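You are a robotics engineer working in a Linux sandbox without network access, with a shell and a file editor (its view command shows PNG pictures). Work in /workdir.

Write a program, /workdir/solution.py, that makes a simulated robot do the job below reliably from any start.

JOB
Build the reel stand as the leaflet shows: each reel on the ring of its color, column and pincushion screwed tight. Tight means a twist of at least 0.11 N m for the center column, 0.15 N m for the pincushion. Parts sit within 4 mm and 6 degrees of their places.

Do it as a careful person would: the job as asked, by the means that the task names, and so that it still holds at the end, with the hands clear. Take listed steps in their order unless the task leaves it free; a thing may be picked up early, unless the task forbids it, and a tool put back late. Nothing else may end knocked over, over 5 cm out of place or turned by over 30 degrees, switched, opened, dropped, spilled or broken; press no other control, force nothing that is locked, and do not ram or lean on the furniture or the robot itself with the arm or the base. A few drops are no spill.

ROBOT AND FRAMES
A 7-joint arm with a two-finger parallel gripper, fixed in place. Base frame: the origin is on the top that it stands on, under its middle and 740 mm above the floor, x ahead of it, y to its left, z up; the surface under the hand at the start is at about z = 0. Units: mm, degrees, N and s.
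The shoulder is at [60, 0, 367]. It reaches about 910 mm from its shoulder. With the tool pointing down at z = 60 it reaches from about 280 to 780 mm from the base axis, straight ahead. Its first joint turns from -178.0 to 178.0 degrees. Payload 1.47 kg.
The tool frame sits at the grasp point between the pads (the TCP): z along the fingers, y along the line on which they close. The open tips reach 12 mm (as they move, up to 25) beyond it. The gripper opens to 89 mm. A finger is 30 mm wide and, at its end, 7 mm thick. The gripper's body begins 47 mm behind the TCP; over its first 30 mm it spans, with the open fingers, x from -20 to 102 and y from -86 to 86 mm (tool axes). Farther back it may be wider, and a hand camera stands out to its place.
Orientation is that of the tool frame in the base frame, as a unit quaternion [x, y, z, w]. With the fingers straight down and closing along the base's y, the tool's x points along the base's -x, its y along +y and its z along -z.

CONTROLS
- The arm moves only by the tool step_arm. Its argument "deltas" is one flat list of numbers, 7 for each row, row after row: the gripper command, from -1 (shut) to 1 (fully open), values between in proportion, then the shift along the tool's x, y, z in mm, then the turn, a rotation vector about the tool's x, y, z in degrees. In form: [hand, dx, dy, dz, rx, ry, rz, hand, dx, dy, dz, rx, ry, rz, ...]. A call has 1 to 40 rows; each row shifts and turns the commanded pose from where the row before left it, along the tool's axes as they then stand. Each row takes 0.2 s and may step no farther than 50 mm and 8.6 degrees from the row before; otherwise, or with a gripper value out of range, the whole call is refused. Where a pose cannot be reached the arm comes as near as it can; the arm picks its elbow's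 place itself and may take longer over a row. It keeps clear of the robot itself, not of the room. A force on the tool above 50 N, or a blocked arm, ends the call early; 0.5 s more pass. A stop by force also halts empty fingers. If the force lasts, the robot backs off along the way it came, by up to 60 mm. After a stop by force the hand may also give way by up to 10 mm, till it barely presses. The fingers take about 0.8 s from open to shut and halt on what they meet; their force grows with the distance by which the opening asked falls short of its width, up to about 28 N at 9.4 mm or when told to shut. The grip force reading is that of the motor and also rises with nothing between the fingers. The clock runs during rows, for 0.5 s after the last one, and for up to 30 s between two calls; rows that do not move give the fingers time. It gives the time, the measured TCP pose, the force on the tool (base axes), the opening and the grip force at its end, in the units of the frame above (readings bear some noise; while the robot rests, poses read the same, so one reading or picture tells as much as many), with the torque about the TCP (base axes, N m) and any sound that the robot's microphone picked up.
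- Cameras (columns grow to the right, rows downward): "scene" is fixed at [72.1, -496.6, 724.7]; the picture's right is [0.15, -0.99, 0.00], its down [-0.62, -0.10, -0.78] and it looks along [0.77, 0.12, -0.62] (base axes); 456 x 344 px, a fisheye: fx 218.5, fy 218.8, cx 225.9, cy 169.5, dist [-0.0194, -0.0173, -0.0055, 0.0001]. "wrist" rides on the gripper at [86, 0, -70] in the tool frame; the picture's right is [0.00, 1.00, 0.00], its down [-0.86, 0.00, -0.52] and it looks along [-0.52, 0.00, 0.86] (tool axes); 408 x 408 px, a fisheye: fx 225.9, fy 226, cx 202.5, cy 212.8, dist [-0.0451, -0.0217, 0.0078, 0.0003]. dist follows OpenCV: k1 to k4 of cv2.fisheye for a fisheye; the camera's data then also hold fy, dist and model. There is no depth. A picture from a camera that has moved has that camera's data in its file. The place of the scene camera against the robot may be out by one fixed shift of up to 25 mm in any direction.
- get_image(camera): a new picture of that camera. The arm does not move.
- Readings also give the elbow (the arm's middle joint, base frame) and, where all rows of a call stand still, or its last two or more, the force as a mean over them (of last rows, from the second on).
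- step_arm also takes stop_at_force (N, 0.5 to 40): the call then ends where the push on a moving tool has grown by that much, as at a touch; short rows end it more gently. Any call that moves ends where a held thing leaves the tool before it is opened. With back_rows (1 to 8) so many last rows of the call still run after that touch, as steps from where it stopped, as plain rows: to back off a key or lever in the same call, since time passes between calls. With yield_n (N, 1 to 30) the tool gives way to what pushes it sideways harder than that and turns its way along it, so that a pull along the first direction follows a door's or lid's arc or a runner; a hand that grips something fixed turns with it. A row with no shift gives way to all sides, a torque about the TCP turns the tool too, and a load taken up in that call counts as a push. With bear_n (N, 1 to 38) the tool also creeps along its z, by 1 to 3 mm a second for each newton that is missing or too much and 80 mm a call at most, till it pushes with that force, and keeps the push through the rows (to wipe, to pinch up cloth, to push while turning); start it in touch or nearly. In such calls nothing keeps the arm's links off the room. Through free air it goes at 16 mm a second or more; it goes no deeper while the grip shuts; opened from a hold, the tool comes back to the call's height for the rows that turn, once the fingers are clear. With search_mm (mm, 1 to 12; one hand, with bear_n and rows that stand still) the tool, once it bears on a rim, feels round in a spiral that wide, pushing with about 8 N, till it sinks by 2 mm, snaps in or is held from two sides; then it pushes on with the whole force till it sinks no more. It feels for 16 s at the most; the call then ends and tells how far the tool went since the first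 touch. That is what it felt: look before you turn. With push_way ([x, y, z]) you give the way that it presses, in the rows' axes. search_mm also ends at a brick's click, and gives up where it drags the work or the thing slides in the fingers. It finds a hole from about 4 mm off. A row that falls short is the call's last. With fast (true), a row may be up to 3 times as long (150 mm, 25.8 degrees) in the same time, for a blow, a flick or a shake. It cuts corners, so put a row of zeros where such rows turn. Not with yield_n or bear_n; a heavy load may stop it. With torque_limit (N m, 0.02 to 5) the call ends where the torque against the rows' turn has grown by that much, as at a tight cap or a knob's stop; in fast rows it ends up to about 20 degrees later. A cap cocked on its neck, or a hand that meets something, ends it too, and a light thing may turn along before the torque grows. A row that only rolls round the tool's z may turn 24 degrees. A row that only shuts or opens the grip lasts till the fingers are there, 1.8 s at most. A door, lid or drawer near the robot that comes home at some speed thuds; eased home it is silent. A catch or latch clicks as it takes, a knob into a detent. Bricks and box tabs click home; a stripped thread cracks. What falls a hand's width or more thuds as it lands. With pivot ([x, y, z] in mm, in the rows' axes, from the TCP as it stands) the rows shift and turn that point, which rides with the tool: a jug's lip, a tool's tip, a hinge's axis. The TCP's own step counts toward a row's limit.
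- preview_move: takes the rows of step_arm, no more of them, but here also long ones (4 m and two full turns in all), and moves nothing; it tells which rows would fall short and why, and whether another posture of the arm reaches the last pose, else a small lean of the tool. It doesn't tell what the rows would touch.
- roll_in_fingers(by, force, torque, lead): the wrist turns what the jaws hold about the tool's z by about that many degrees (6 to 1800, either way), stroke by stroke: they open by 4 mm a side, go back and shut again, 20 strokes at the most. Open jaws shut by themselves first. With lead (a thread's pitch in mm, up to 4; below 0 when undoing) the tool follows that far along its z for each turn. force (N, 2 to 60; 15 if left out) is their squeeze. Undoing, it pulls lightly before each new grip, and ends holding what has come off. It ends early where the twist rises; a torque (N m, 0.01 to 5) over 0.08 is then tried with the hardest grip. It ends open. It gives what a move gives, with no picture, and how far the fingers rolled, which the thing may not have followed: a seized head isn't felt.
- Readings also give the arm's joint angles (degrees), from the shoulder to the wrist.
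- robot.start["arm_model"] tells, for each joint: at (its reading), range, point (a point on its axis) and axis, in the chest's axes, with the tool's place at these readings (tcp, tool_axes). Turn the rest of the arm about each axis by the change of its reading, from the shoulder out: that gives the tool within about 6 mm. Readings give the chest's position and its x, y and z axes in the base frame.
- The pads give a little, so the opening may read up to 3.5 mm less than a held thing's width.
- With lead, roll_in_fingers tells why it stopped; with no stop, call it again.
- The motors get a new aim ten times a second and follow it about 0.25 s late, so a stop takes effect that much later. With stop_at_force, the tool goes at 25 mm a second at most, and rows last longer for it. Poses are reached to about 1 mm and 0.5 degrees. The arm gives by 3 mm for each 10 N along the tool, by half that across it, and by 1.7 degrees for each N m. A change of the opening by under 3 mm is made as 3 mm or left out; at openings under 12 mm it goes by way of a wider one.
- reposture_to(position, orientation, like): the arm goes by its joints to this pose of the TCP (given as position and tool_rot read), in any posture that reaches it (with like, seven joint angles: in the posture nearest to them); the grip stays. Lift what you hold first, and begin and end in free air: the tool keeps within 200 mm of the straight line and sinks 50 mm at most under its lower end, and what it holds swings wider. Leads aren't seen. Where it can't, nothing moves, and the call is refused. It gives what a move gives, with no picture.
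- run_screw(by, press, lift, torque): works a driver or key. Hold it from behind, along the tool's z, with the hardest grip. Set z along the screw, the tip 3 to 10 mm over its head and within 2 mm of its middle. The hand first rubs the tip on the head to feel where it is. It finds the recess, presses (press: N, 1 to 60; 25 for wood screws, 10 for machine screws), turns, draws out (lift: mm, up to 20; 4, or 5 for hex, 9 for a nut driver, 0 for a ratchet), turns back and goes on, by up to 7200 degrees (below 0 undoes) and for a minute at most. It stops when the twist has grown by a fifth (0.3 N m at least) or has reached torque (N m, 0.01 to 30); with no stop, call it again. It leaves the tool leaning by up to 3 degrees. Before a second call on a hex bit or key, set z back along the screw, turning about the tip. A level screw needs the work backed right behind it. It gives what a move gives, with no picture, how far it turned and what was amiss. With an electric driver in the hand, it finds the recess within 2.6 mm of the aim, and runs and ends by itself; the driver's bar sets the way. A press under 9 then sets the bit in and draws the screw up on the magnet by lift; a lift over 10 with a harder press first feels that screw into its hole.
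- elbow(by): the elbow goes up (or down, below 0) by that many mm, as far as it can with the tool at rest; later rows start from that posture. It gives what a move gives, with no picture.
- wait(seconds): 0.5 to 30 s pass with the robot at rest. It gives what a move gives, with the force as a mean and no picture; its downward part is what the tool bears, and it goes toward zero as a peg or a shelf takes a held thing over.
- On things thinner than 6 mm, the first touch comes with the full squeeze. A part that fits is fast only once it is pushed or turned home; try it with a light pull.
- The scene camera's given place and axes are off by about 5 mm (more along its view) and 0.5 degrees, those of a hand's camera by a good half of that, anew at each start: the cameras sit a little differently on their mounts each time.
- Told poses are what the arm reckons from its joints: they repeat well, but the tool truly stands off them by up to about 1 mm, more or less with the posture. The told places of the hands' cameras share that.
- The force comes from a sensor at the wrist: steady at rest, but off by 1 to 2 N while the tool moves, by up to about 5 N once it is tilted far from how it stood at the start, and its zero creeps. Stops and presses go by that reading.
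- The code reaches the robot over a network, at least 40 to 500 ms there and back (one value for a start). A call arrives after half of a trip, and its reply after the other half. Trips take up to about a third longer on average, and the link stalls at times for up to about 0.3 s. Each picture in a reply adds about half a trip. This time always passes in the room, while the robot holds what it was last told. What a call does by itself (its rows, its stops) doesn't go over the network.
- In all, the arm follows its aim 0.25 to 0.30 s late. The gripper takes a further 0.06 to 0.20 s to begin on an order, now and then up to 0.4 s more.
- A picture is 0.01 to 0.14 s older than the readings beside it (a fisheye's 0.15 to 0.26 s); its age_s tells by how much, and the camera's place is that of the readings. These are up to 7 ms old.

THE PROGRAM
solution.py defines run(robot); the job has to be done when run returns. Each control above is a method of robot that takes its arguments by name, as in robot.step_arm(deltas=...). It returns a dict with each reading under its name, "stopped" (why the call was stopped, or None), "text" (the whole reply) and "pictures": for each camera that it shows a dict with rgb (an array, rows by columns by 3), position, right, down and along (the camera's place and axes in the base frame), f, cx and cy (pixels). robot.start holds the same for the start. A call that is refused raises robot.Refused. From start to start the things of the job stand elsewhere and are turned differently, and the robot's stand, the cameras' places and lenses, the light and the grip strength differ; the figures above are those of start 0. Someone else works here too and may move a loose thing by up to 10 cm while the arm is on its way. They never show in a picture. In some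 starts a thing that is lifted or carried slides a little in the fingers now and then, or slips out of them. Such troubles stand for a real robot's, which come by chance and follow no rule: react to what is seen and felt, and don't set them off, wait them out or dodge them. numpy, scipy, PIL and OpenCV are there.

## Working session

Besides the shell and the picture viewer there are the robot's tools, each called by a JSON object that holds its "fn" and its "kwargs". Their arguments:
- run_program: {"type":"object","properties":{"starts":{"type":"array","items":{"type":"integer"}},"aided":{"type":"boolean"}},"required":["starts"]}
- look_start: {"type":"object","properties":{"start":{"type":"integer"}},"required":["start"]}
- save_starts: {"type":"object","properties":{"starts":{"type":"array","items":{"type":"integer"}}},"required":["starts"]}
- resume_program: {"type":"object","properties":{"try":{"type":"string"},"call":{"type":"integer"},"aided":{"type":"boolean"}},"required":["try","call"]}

Start 0 reads:
t: 0.0
position: [-35.3, -473.2, 311.0]
tool_rot: [-0.003, 1.0, 0.001, -0.001]
contact_force: [0.0, 0.0, 0.0]
wrist_torque: [0.0, 0.0, 0.0]
width: 88.8
grip_force: 0.0
joint angles: [-99.9, 3.4, -1.5, 115.6, -0.1, 61.0, 78.3]
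elbow: [47.0, -68.9, 656.1]
chest position: [0.2, -0.0, 367.2]
chest axes: [[1.0, 0.0004, 0.0], [-0.0004, 1.0, 0.0], [0.0, 0.0, 1.0]]
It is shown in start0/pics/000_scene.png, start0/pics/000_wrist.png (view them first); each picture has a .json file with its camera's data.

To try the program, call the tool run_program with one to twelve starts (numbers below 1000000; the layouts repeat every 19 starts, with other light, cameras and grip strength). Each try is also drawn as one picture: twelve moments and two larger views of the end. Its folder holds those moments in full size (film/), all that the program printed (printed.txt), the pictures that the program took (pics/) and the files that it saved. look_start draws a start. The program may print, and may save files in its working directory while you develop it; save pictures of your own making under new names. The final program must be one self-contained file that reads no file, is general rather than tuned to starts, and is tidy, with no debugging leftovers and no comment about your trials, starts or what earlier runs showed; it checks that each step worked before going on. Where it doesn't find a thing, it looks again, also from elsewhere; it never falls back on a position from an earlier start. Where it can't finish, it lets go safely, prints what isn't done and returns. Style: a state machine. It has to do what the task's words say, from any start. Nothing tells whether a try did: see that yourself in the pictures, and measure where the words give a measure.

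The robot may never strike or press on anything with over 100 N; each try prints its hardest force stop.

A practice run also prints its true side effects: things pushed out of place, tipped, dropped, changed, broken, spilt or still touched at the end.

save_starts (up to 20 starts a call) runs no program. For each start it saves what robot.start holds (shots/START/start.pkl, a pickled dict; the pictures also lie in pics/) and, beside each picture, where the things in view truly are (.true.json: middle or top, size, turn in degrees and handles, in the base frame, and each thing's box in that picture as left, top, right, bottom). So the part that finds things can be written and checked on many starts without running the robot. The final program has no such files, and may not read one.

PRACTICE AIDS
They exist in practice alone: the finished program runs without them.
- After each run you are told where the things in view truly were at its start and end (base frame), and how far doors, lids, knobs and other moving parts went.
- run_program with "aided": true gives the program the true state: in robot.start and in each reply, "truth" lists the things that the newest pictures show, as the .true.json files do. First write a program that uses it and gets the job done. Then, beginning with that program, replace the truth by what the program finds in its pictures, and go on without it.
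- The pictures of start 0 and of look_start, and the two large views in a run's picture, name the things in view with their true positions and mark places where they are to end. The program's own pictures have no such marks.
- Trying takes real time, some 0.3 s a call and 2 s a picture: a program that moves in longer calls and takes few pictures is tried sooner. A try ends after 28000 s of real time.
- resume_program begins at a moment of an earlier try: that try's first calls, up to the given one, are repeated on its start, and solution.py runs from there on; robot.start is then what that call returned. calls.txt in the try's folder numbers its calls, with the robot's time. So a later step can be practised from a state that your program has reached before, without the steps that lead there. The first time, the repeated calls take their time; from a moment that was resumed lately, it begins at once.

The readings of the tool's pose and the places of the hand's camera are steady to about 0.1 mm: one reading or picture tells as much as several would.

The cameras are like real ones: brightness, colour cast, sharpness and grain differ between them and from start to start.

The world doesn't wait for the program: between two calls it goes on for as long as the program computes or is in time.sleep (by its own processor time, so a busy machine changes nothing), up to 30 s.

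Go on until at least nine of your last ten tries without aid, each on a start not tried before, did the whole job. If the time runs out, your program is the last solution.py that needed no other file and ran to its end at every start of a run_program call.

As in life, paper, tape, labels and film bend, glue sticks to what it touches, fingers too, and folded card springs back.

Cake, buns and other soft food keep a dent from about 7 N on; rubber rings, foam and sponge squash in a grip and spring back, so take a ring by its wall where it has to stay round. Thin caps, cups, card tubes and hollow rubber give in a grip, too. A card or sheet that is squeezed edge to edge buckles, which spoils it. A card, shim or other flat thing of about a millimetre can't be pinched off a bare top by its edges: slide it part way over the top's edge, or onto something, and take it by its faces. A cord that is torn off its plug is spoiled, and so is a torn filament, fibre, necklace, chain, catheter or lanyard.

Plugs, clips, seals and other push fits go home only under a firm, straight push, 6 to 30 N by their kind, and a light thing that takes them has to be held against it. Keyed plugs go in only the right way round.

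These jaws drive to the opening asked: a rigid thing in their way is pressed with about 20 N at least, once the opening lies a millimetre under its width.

```bash
cd /workdir; ls -laR . | head -50; cat start0/pics/*.json; nproc; free -g; python3 -V
```

```text
.:
total 16
drwxr-xr-x  4 agent agent 4096 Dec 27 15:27 .
drwxr-xr-x 22 root  root  4096 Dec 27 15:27 ..
drwxr-xr-x  2 agent agent 4096 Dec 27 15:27 pics
drwxr-xr-x  3 agent agent 4096 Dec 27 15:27 start0

./pics:
total 8
drwxr-xr-x 2 agent agent 4096 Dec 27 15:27 .
drwxr-xr-x 4 agent agent 4096 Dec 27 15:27 ..

./start0:
total 12
drwxr-xr-x 3 agent agent 4096 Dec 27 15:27 .
drwxr-xr-x 4 agent agent 4096 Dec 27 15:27 ..
drwxr-xr-x 2 agent agent 4096 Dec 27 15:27 pics

./start0/pics:
total 476
drwxr-xr-x 2 agent agent   4096 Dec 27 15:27 .
drwxr-xr-x 3 agent agent   4096 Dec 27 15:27 ..
-rw-r--r-- 1 agent agent    272 Jan  1  1970 000_scene.json
-rw-r--r-- 1 agent agent 242486 Jan  1  1970 000_scene.png
-rw-r--r-- 1 agent agent    268 Jan  1  1970 000_wrist.json
-rw-r--r-- 1 agent agent 222037 Jan  1  1970 000_wrist.png
{"position": [72.1, -496.6, 724.7], "right": [0.154, -0.9881, 0.0], "down": [-0.6173, -0.0962, -0.7808], "along": [0.7715, 0.1203, -0.6248], "f": 218.5, "cx": 225.9, "cy": 169.5, "fy": 218.8, "dist": [-0.0194, -0.0173, -0.0055, 0.0001], "model": "fisheye", "age_s": 0.188}{"position": [-121.7, -474.1, 381.0], "right": [-0.006, 1.0, 0.0019], "down": [0.857, 0.0042, 0.5153], "along": [0.5153, 0.0046, -0.857], "f": 225.9, "cx": 202.5, "cy": 212.8, "fy": 226.0, "dist": [-0.0451, -0.0217, 0.0078, 0.0003], "model": "fisheye", "age_s": 0.215}2
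               total        used        free      shared  buff/cache   available
Mem:               3           0           3           0           0           3
Swap:              0           0           0
Python 3.13.15
```

View /workdir/start0/pics/000_scene.png

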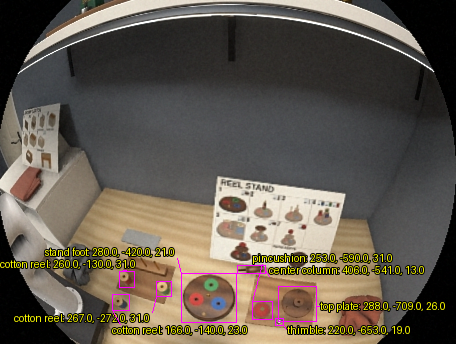

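View /workdir/start0/pics/000_wrist.png

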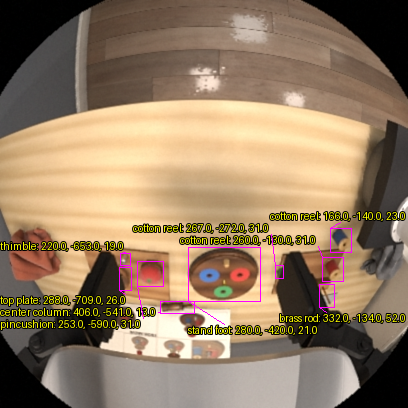

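{"fn": "save_starts", "kwargs": {"starts": [0,1,2,3,4,5,6,7,8,9,10,11,12,13,14,15,16,17,18]}}

```text
shots/0: start.pkl, pics/000_scene.true.json, pics/000_wrist.true.json
shots/1: start.pkl, pics/000_scene.true.json, pics/000_wrist.true.json
shots/2: start.pkl, pics/000_scene.true.json, pics/000_wrist.true.json
shots/3: start.pkl, pics/000_scene.true.json, pics/000_wrist.true.json
shots/4: start.pkl, pics/000_scene.true.json, pics/000_wrist.true.json
shots/5: start.pkl, pics/000_scene.true.json, pics/000_wrist.true.json
shots/6: start.pkl, pics/000_scene.true.json, pics/000_wrist.true.json
shots/7: start.pkl, pics/000_scene.true.json, pics/000_wrist.true.json
shots/8: start.pkl, pics/000_scene.true.json, pics/000_wrist.true.json
shots/9: start.pkl, pics/000_scene.true.json, pics/000_wrist.true.json
shots/10: start.pkl, pics/000_scene.true.json, pics/000_wrist.true.json
shots/11: start.pkl, pics/000_scene.true.json, pics/000_wrist.true.json
shots/12: start.pkl, pics/000_scene.true.json, pics/000_wrist.true.json
shots/13: start.pkl, pics/000_scene.true.json, pics/000_wrist.true.json
shots/14: start.pkl, pics/000_scene.true.json, pics/000_wrist.true.json
shots/15: start.pkl, pics/000_scene.true.json, pics/000_wrist.true.json
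shots/16: start.pkl, pics/000_scene.true.json, pics/000_wrist.true.json
shots/17: start.pkl, pics/000_scene.true.json, pics/000_wrist.true.json
shots/18: start.pkl, pics/000_scene.true.json, pics/000_wrist.true.json
```

{"fn": "look_start", "kwargs": {"start": 1}}

```text
t: 0.0
position: [461.1, -39.2, 266.5]
tool_rot: [0.0, 1.0, 0.0, 0.0]
contact_force: [0.0, 0.0, 0.0]
wrist_torque: [0.0, 0.0, 0.0]
width: 88.8
grip_force: 0.1
joint angles: [79.3, -43.4, -75.2, 133.1, -45.6, 68.3, -150.1]
elbow: [74.0, -198.0, 588.9]
chest position: [0.0, -0.1, 367.0]
chest axes: [[1.0, -0.0002, 0.0], [0.0002, 1.0, 0.0], [0.0, 0.0, 1.0]]
pictures: runs/002_start1/pics/000_scene.png, runs/002_start1/pics/000_wrist.png
```

```bash
cd /workdir; cat shots/0/pics/*.true.json; echo; python3 -c "
import pickle
s=pickle.load(open('shots/0/start.pkl','rb'))
for k,v in s.items():
    if k=='pictures':
        for c,p in v.items(): print(c,{a:(b if a!='rgb' else b.shape) for a,b in p.items()})
    else: print(k,v)
"; pip list 2>/dev/null; which gcc g++ cc
```

```text
{"time_s": 0.0, "things": [{"name": "brass rod", "centre": [332.0, -134.0, 52.0], "size": [6.0, 6.0, 87.0], "yaw": 91.0, "tilt": 0, "foot_top_z": [8.0, 95.0]}, {"name": "cotton reel", "centre": [260.0, -130.0, 31.0], "size": [35.0, 33.0, 46.0], "yaw": 16.0, "tilt": 0, "foot_top_z": [8.0, 54.0], "box": [119, 271, 134, 287]}, {"name": "cotton reel", "centre": [267.0, -272.0, 31.0], "size": [35.0, 33.0, 46.0], "yaw": -14.0, "tilt": 0, "foot_top_z": [8.0, 54.0], "box": [156, 281, 171, 296]}, {"name": "cotton reel", "centre": [166.0, -140.0, 23.0], "size": [35.0, 33.0, 46.0], "yaw": 74.0, "tilt": 0, "foot_top_z": [0.0, 46.0], "box": [112, 294, 129, 310]}, {"name": "top plate", "centre": [288.0, -709.0, 26.0], "size": [108.0, 106.0, 18.0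], "yaw": -95.0, "tilt": 0, "foot_top_z": [17.0, 35.0], "box": [278, 286, 316, 321]}, {"name": "thimble", "centre": [220.0, -653.0, 19.0], "size": [20.0, 19.0, 22.0], "yaw": 85.0, "tilt": 0, "foot_top_z": [8.0, 31.0], "box": [275, 318, 283, 325]}, {"name": "center column", "centre": [406.0, -541.0, 13.0], "size": [27.0, 26.0, 90.0], "yaw": 12.0, "tilt": 90, "foot_top_z": [-6.0, 32.0], "box": [237, 265, 265, 273]}, {"name": "pincushion", "centre": [253.0, -590.0, 31.0], "size": [56.0, 56.0, 45.0], "yaw": 85.0, "tilt": 0, "foot_top_z": [8.0, 53.0], "box": [252, 301, 272, 319]}, {"name": "stand foot", "centre": [280.0, -420.0, 21.0], "size": [172.0, 172.0, 41.0], "yaw": -90.0, "tilt": 0, "foot_top_z": [0.0, 41.0], "box": [181, 273, 236, 322]}]}{"time_s": 0.0, "things": [{"name": "brass rod", "centre": [332.0, -134.0, 52.0], "size": [6.0, 6.0, 87.0], "yaw": 91.0, "tilt": 0, "foot_top_z": [8.0, 95.0], "box": [319, 284, 334, 307]}, {"name": "cotton reel", "centre": [260.0, -130.0, 31.0], "size": [35.0, 33.0, 46.0], "yaw": 16.0, "tilt": 0, "foot_top_z": [8.0, 54.0], "box": [322, 257, 343, 281]}, {"name": "cotton reel", "centre": [267.0, -272.0, 31.0], "size": [35.0, 33.0, 46.0], "yaw": -14.0, "tilt": 0, "foot_top_z": [8.0, 54.0], "box": [275, 265, 283, 278]}, {"name": "cotton reel", "centre": [166.0, -140.0, 23.0], "size": [35.0, 33.0, 46.0], "yaw": 74.0, "tilt": 0, "foot_top_z": [0.0, 46.0], "box": [330, 228, 351, 252]}, {"name": "top plate", "centre": [288.0, -709.0, 26.0], "size": [108.0, 106.0, 18.0], "yaw": -95.0, "tilt": 0, "foot_top_z": [17.0, 35.0], "box": [119, 267, 131, 290]}, {"name": "thimble", "centre": [220.0, -653.0, 19.0], "size": [20.0, 19.0, 22.0], "yaw": 85.0, "tilt": 0, "foot_top_z": [8.0, 31.0], "box": [120, 253, 130, 265]}, {"name": "center column", "centre":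 [406.0, -541.0, 13.0], "size": [27.0, 26.0, 90.0], "yaw": 12.0, "tilt": 90, "foot_top_z": [-6.0, 32.0], "box": [160, 301, 194, 313]}, {"name": "pincushion", "centre": [253.0, -590.0, 31.0], "size": [56.0, 56.0, 45.0], "yaw": 85.0, "tilt": 0, "foot_top_z": [8.0, 53.0], "box": [137, 261, 163, 286]}, {"name": "stand foot", "centre": [280.0, -420.0, 21.0], "size": [172.0, 172.0, 41.0], "yaw": -90.0, "tilt": 0, "foot_top_z": [0.0, 41.0], "box": [188, 247, 260, 301]}]}
stopped None
text t: 0.0
position: [-35.3, -473.2, 311.0]
tool_rot: [-0.003, 1.0, 0.001, -0.001]
contact_force: [0.0, 0.0, 0.0]
wrist_torque: [0.0, 0.0, 0.0]
width: 88.8
grip_force: 0.0
joint angles: [-99.9, 3.4, -1.5, 115.6, -0.1, 61.0, 78.3]
elbow: [47.0, -68.9, 656.1]
chest position: [0.2, -0.0, 367.2]
chest axes: [[1.0, 0.0004, 0.0], [-0.0004, 1.0, 0.0], [0.0, 0.0, 1.0]]
t 0.0
position [-35.3, -473.2, 311.0]
tool_rot [-0.003, 1.0, 0.001, -0.001]
contact_force [0.0, 0.0, 0.0]
wrist_torque [0.0, 0.0, 0.0]
width 88.8
grip_force 0.0
joint angles [-99.9, 3.4, -1.5, 115.6, -0.1, 61.0, 78.3]
elbow [47.0, -68.9, 656.1]
chest position [0.2, -0.0, 367.2]
chest axes [[1.0, 0.0004, 0.0], [-0.0004, 1.0, 0.0], [0.0, 0.0, 1.0]]
scene {'position': array([  72.1, -496.6,  724.7]), 'right': array([ 0.154 , -0.9881,  0.    ]), 'down': array([-0.6173, -0.0962, -0.7808]), 'along': array([ 0.7715,  0.1203, -0.6248]), 'f': 218.5, 'cx': 225.9, 'cy': 169.5, 'fy': 218.8, 'dist': array([-0.0194, -0.0173, -0.0055,  0.0001]), 'model': 'fisheye', 'age_s': 0.188, 'rgb': (344, 456, 3)}
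wrist {'position': array([-121.7, -474.1,  381. ]), 'right': array([-0.006 ,  1.    ,  0.0019]), 'down': array([0.857 , 0.0042, 0.5153]), 'along': array([ 0.5153,  0.0046, -0.857 ]), 'f': 225.9, 'cx': 202.5, 'cy': 212.8, 'fy': 226.0, 'dist': array([-0.0451, -0.0217,  0.0078,  0.0003]), 'model': 'fisheye', 'age_s': 0.215, 'rgb': (408, 408, 3)}
arm_model {'at': [-99.89, 3.42, -1.5, 115.63, -0.05, 60.98, 78.35], 'range': [[-175.0, 175.0], [-116.0, 118.0], [-175.0, 175.0], [-3.0, 181.0], [-175.0, 175.0], [-95.0, 178.0], [-175.0, 175.0]], 'point': [[60.0, 0.0, 0.0], [60.0, 0.0, 0.0], [57.0, -17.2, 292.5], [46.6, -68.6, 289.4], [-20.1, -399.0, 190.8], [-20.1, -399.0, 190.8], [-35.3, -473.4, 93.8]], 'axis': [[0.0, 0.0, 1.0], [0.9851, -0.1718, 0.0], [-0.0102, -0.0587, 0.9982], [0.9803, -0.1975, -0.0016], [-0.1734, -0.8569, -0.4855], [0.9804, -0.1971, -0.0024], [-0.0022, 0.001, -1.0]], 'slides': [False, False, False, False, False, False, False], 'tcp': [-35.6, -473.2, -56.0], 'tool_axes': [[-1.0, -0.005, 0.0022], [-0.005, 1.0, 0.001], [-0.0022, 0.001, -1.0]]}which: no gcc in (/usr/local/sbin:/usr/local/bin:/usr/sbin:/usr/bin:/sbin:/bin)
which: no g++ in (/usr/local/sbin:/usr/local/bin:/usr/sbin:/usr/bin:/sbin:/bin)
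which: no cc in (/usr/local/sbin:/usr/local/bin:/usr/sbin:/usr/bin:/sbin:/bin)
```

View /workdir/runs/002_start1/pics/000_scene.png

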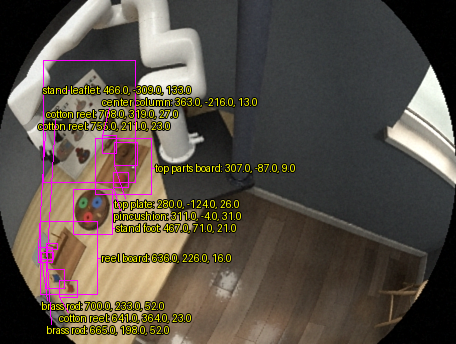

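View /workdir/runs/002_start1/pics/000_wrist.png

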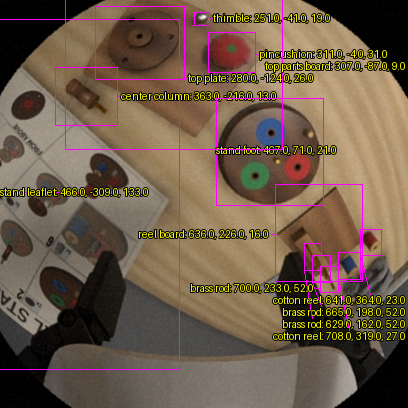

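```bash
cd /workdir; mkdir -p tmp; cat > mont.py <<'E'
import pickle,cv2,numpy as np,json
for cam in ['scene','wrist']:
  for g in range(2):
    ims=[]
    for i in range(g*10,min(19,g*10+10)):
        s=pickle.load(open(f'shots/{i}/start.pkl','rb'))
        im=s['pictures'][cam]['rgb'][:,:,::-1].copy()
        cv2.putText(im,str(i),(5,25),0,0.9,(0,255,255),2)
        ims.append(im)
    while len(ims)<12: ims.append(ims[0]*0)
    cv2.imwrite(f'tmp/{cam}{g}.png',np.vstack([np.hstack(ims[k:k+4]) for k in (0,4,8)]))
for i in range(19):
    s=pickle.load(open(f'shots/{i}/start.pkl','rb'))
    print(i,s['position'],s['tool_rot'],s['joint angles'],s['pictures']['scene']['position'],s['pictures']['scene']['along'], s['pictures']['wrist']['f'],s['pictures']['wrist']['rgb'].shape)
    seen={}
    for cam in ['scene','wrist']:
        for t in json.load(open(f'shots/{i}/pics/000_{cam}.true.json'))['things']:
            seen[(t['name'],tuple(t['centre']))]=t
    for k in sorted(seen):
        t=seen[k]; print('    ',t['name'],t['centre'],t['size'],t['yaw'],t['tilt'],t['foot_top_z'],{a:b for a,b in t.items() if a not in('name','centre','size','yaw','tilt','foot_top_z','box')} or '')
E
python3 mont.py > tmp/all.txt; head -120 tmp/all.txt; python3 -c "
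import cv2,numpy,scipy,PIL;print(cv2.__version__,numpy.__version__,scipy.__version__)"; ls $(python3 -c "import numpy,os;print(os.path.dirname(os.path.dirname(numpy.__file__)))")
```

```text
0 [-35.3, -473.2, 311.0] [-0.003, 1.0, 0.001, -0.001] [-99.9, 3.4, -1.5, 115.6, -0.1, 61.0, 78.3] [  72.1 -496.6  724.7] [ 0.7715  0.1203 -0.6248] 225.9 (408, 408, 3)
     brass rod [332.0, -134.0, 52.0] [6.0, 6.0, 87.0] 91.0 0 [8.0, 95.0] 
     center column [406.0, -541.0, 13.0] [27.0, 26.0, 90.0] 12.0 90 [-6.0, 32.0] 
     cotton reel [166.0, -140.0, 23.0] [35.0, 33.0, 46.0] 74.0 0 [0.0, 46.0] 
     cotton reel [260.0, -130.0, 31.0] [35.0, 33.0, 46.0] 16.0 0 [8.0, 54.0] 
     cotton reel [267.0, -272.0, 31.0] [35.0, 33.0, 46.0] -14.0 0 [8.0, 54.0] 
     pincushion [253.0, -590.0, 31.0] [56.0, 56.0, 45.0] 85.0 0 [8.0, 53.0] 
     stand foot [280.0, -420.0, 21.0] [172.0, 172.0, 41.0] -90.0 0 [0.0, 41.0] 
     thimble [220.0, -653.0, 19.0] [20.0, 19.0, 22.0] 85.0 0 [8.0, 31.0] 
     top plate [288.0, -709.0, 26.0] [108.0, 106.0, 18.0] -95.0 0 [17.0, 35.0] 
1 [461.1, -39.2, 266.5] [0.0, 1.0, 0.0, 0.0] [79.3, -43.4, -75.2, 133.1, -45.6, 68.3, -150.1] [ 45.1 486.7 717.7] [-0.1731 -0.4639 -0.8688] 225.9 (408, 408, 3)
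     brass rod [629.0, 162.0, 52.0] [6.0, 6.0, 87.0] 45.0 0 [8.0, 95.0] 
     brass rod [665.0, 198.0, 52.0] [6.0, 6.0, 87.0] 45.0 0 [8.0, 95.0] 
     brass rod [700.0, 233.0, 52.0] [6.0, 6.0, 87.0] 45.0 0 [8.0, 95.0] 
     center column [363.0, -216.0, 13.0] [27.0, 26.0, 90.0] 138.0 90 [0.0, 26.0] 
     cotton reel [641.0, 364.0, 23.0] [35.0, 33.0, 46.0] 175.0 0 [0.0, 46.0] 
     cotton reel [708.0, 319.0, 27.0] [35.0, 33.0, 46.0] 179.0 14 [-2.0, 55.0] 
     cotton reel [755.0, 211.0, 23.0] [35.0, 33.0, 46.0] -109.0 0 [0.0, 46.0] 
     pincushion [311.0, -4.0, 31.0] [56.0, 56.0, 45.0] 54.0 0 [8.0, 53.0] 
     reel board [636.0, 226.0, 16.0] [190.0, 150.0, 32.0] -135.0 0 [0.0, 32.0] 
     stand foot [467.0, 71.0, 21.0] [172.0, 172.0, 41.0] -135.0 0 [0.0, 41.0] 
     stand leaflet [466.0, -309.0, 133.0] [420.0, 193.0, 265.0] -136.0 0 [0.0, 265.0] 
     thimble [251.0, -41.0, 19.0] [20.0, 19.0, 22.0] 54.0 0 [8.0, 31.0] 
     top parts board [307.0, -87.0, 9.0] [220.0, 180.0, 17.0] -126.0 0 [0.0, 17.0] 
     top plate [280.0, -124.0, 26.0] [108.0, 106.0, 18.0] -126.0 0 [17.0, 35.0] 
2 [533.5, 29.9, 252.1] [0.001, 1.0, 0.0, 0.001] [-72.4, 41.9, 87.6, 119.6, -46.5, 66.9, -143.1] [  51.  -471.9  577.5] [ 0.0367  0.9838 -0.1757] 225.9 (408, 408, 3)
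     brass rod [453.0, 57.0, 52.0] [6.0, 6.0, 87.0] 45.0 0 [8.0, 95.0] 
     brass rod [488.0, 92.0, 52.0] [6.0, 6.0, 87.0] 45.0 0 [8.0, 95.0] 
     brass rod [523.0, 127.0, 52.0] [6.0, 6.0, 87.0] 45.0 0 [8.0, 95.0] 
     center column [241.0, -294.0, 13.0] [27.0, 26.0, 90.0] 126.0 90 [0.0, 27.0] 
     cotton reel [317.0, 103.0, 23.0] [35.0, 33.0, 46.0] 135.0 0 [0.0, 46.0] 
     cotton reel [513.0, 246.0, 23.0] [35.0, 33.0, 46.0] 37.0 0 [0.0, 46.0] 
     cotton reel [572.0, 203.0, 23.0] [35.0, 33.0, 46.0] 173.0 0 [0.0, 46.0] 
4.12.0 2.3.5 1.16.1
OpenGL
PIL
__pycache__
absl
absl_py-2.2.2.dist-info
etils
etils-1.12.0.dist-info
fsspec
fsspec-2024.12.0.dist-info
glfw
glfw-2.10.0.dist-info
importlib_resources
importlib_resources-6.4.4.dist-info
mujoco
mujoco-3.10.0.dist-info
mujoco.libs
numpy
numpy-2.3.5.dist-info
numpy.libs
pillow-12.3.0.dist-info
pillow.libs
pyopengl-3.1.10.dist-info
scipy
scipy-1.16.1.dist-info
scipy.libs
typing_extensions-4.15.0.dist-info
typing_extensions.py
zipp
zipp-3.21.0.dist-infoTraceback (most recent call last):
  File "/workdir/mont.py", line 20, in <module>
    t=seen[k]; print('    ',t['name'],t['centre'],t['size'],t['yaw'],t['tilt'],t['foot_top_z'],{a:b for a,b in t.items() if a not in('name','centre','size','yaw','tilt','foot_top_z','box')} or '')
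                                                  ~^^^^^^^^
KeyError: 'size'
```

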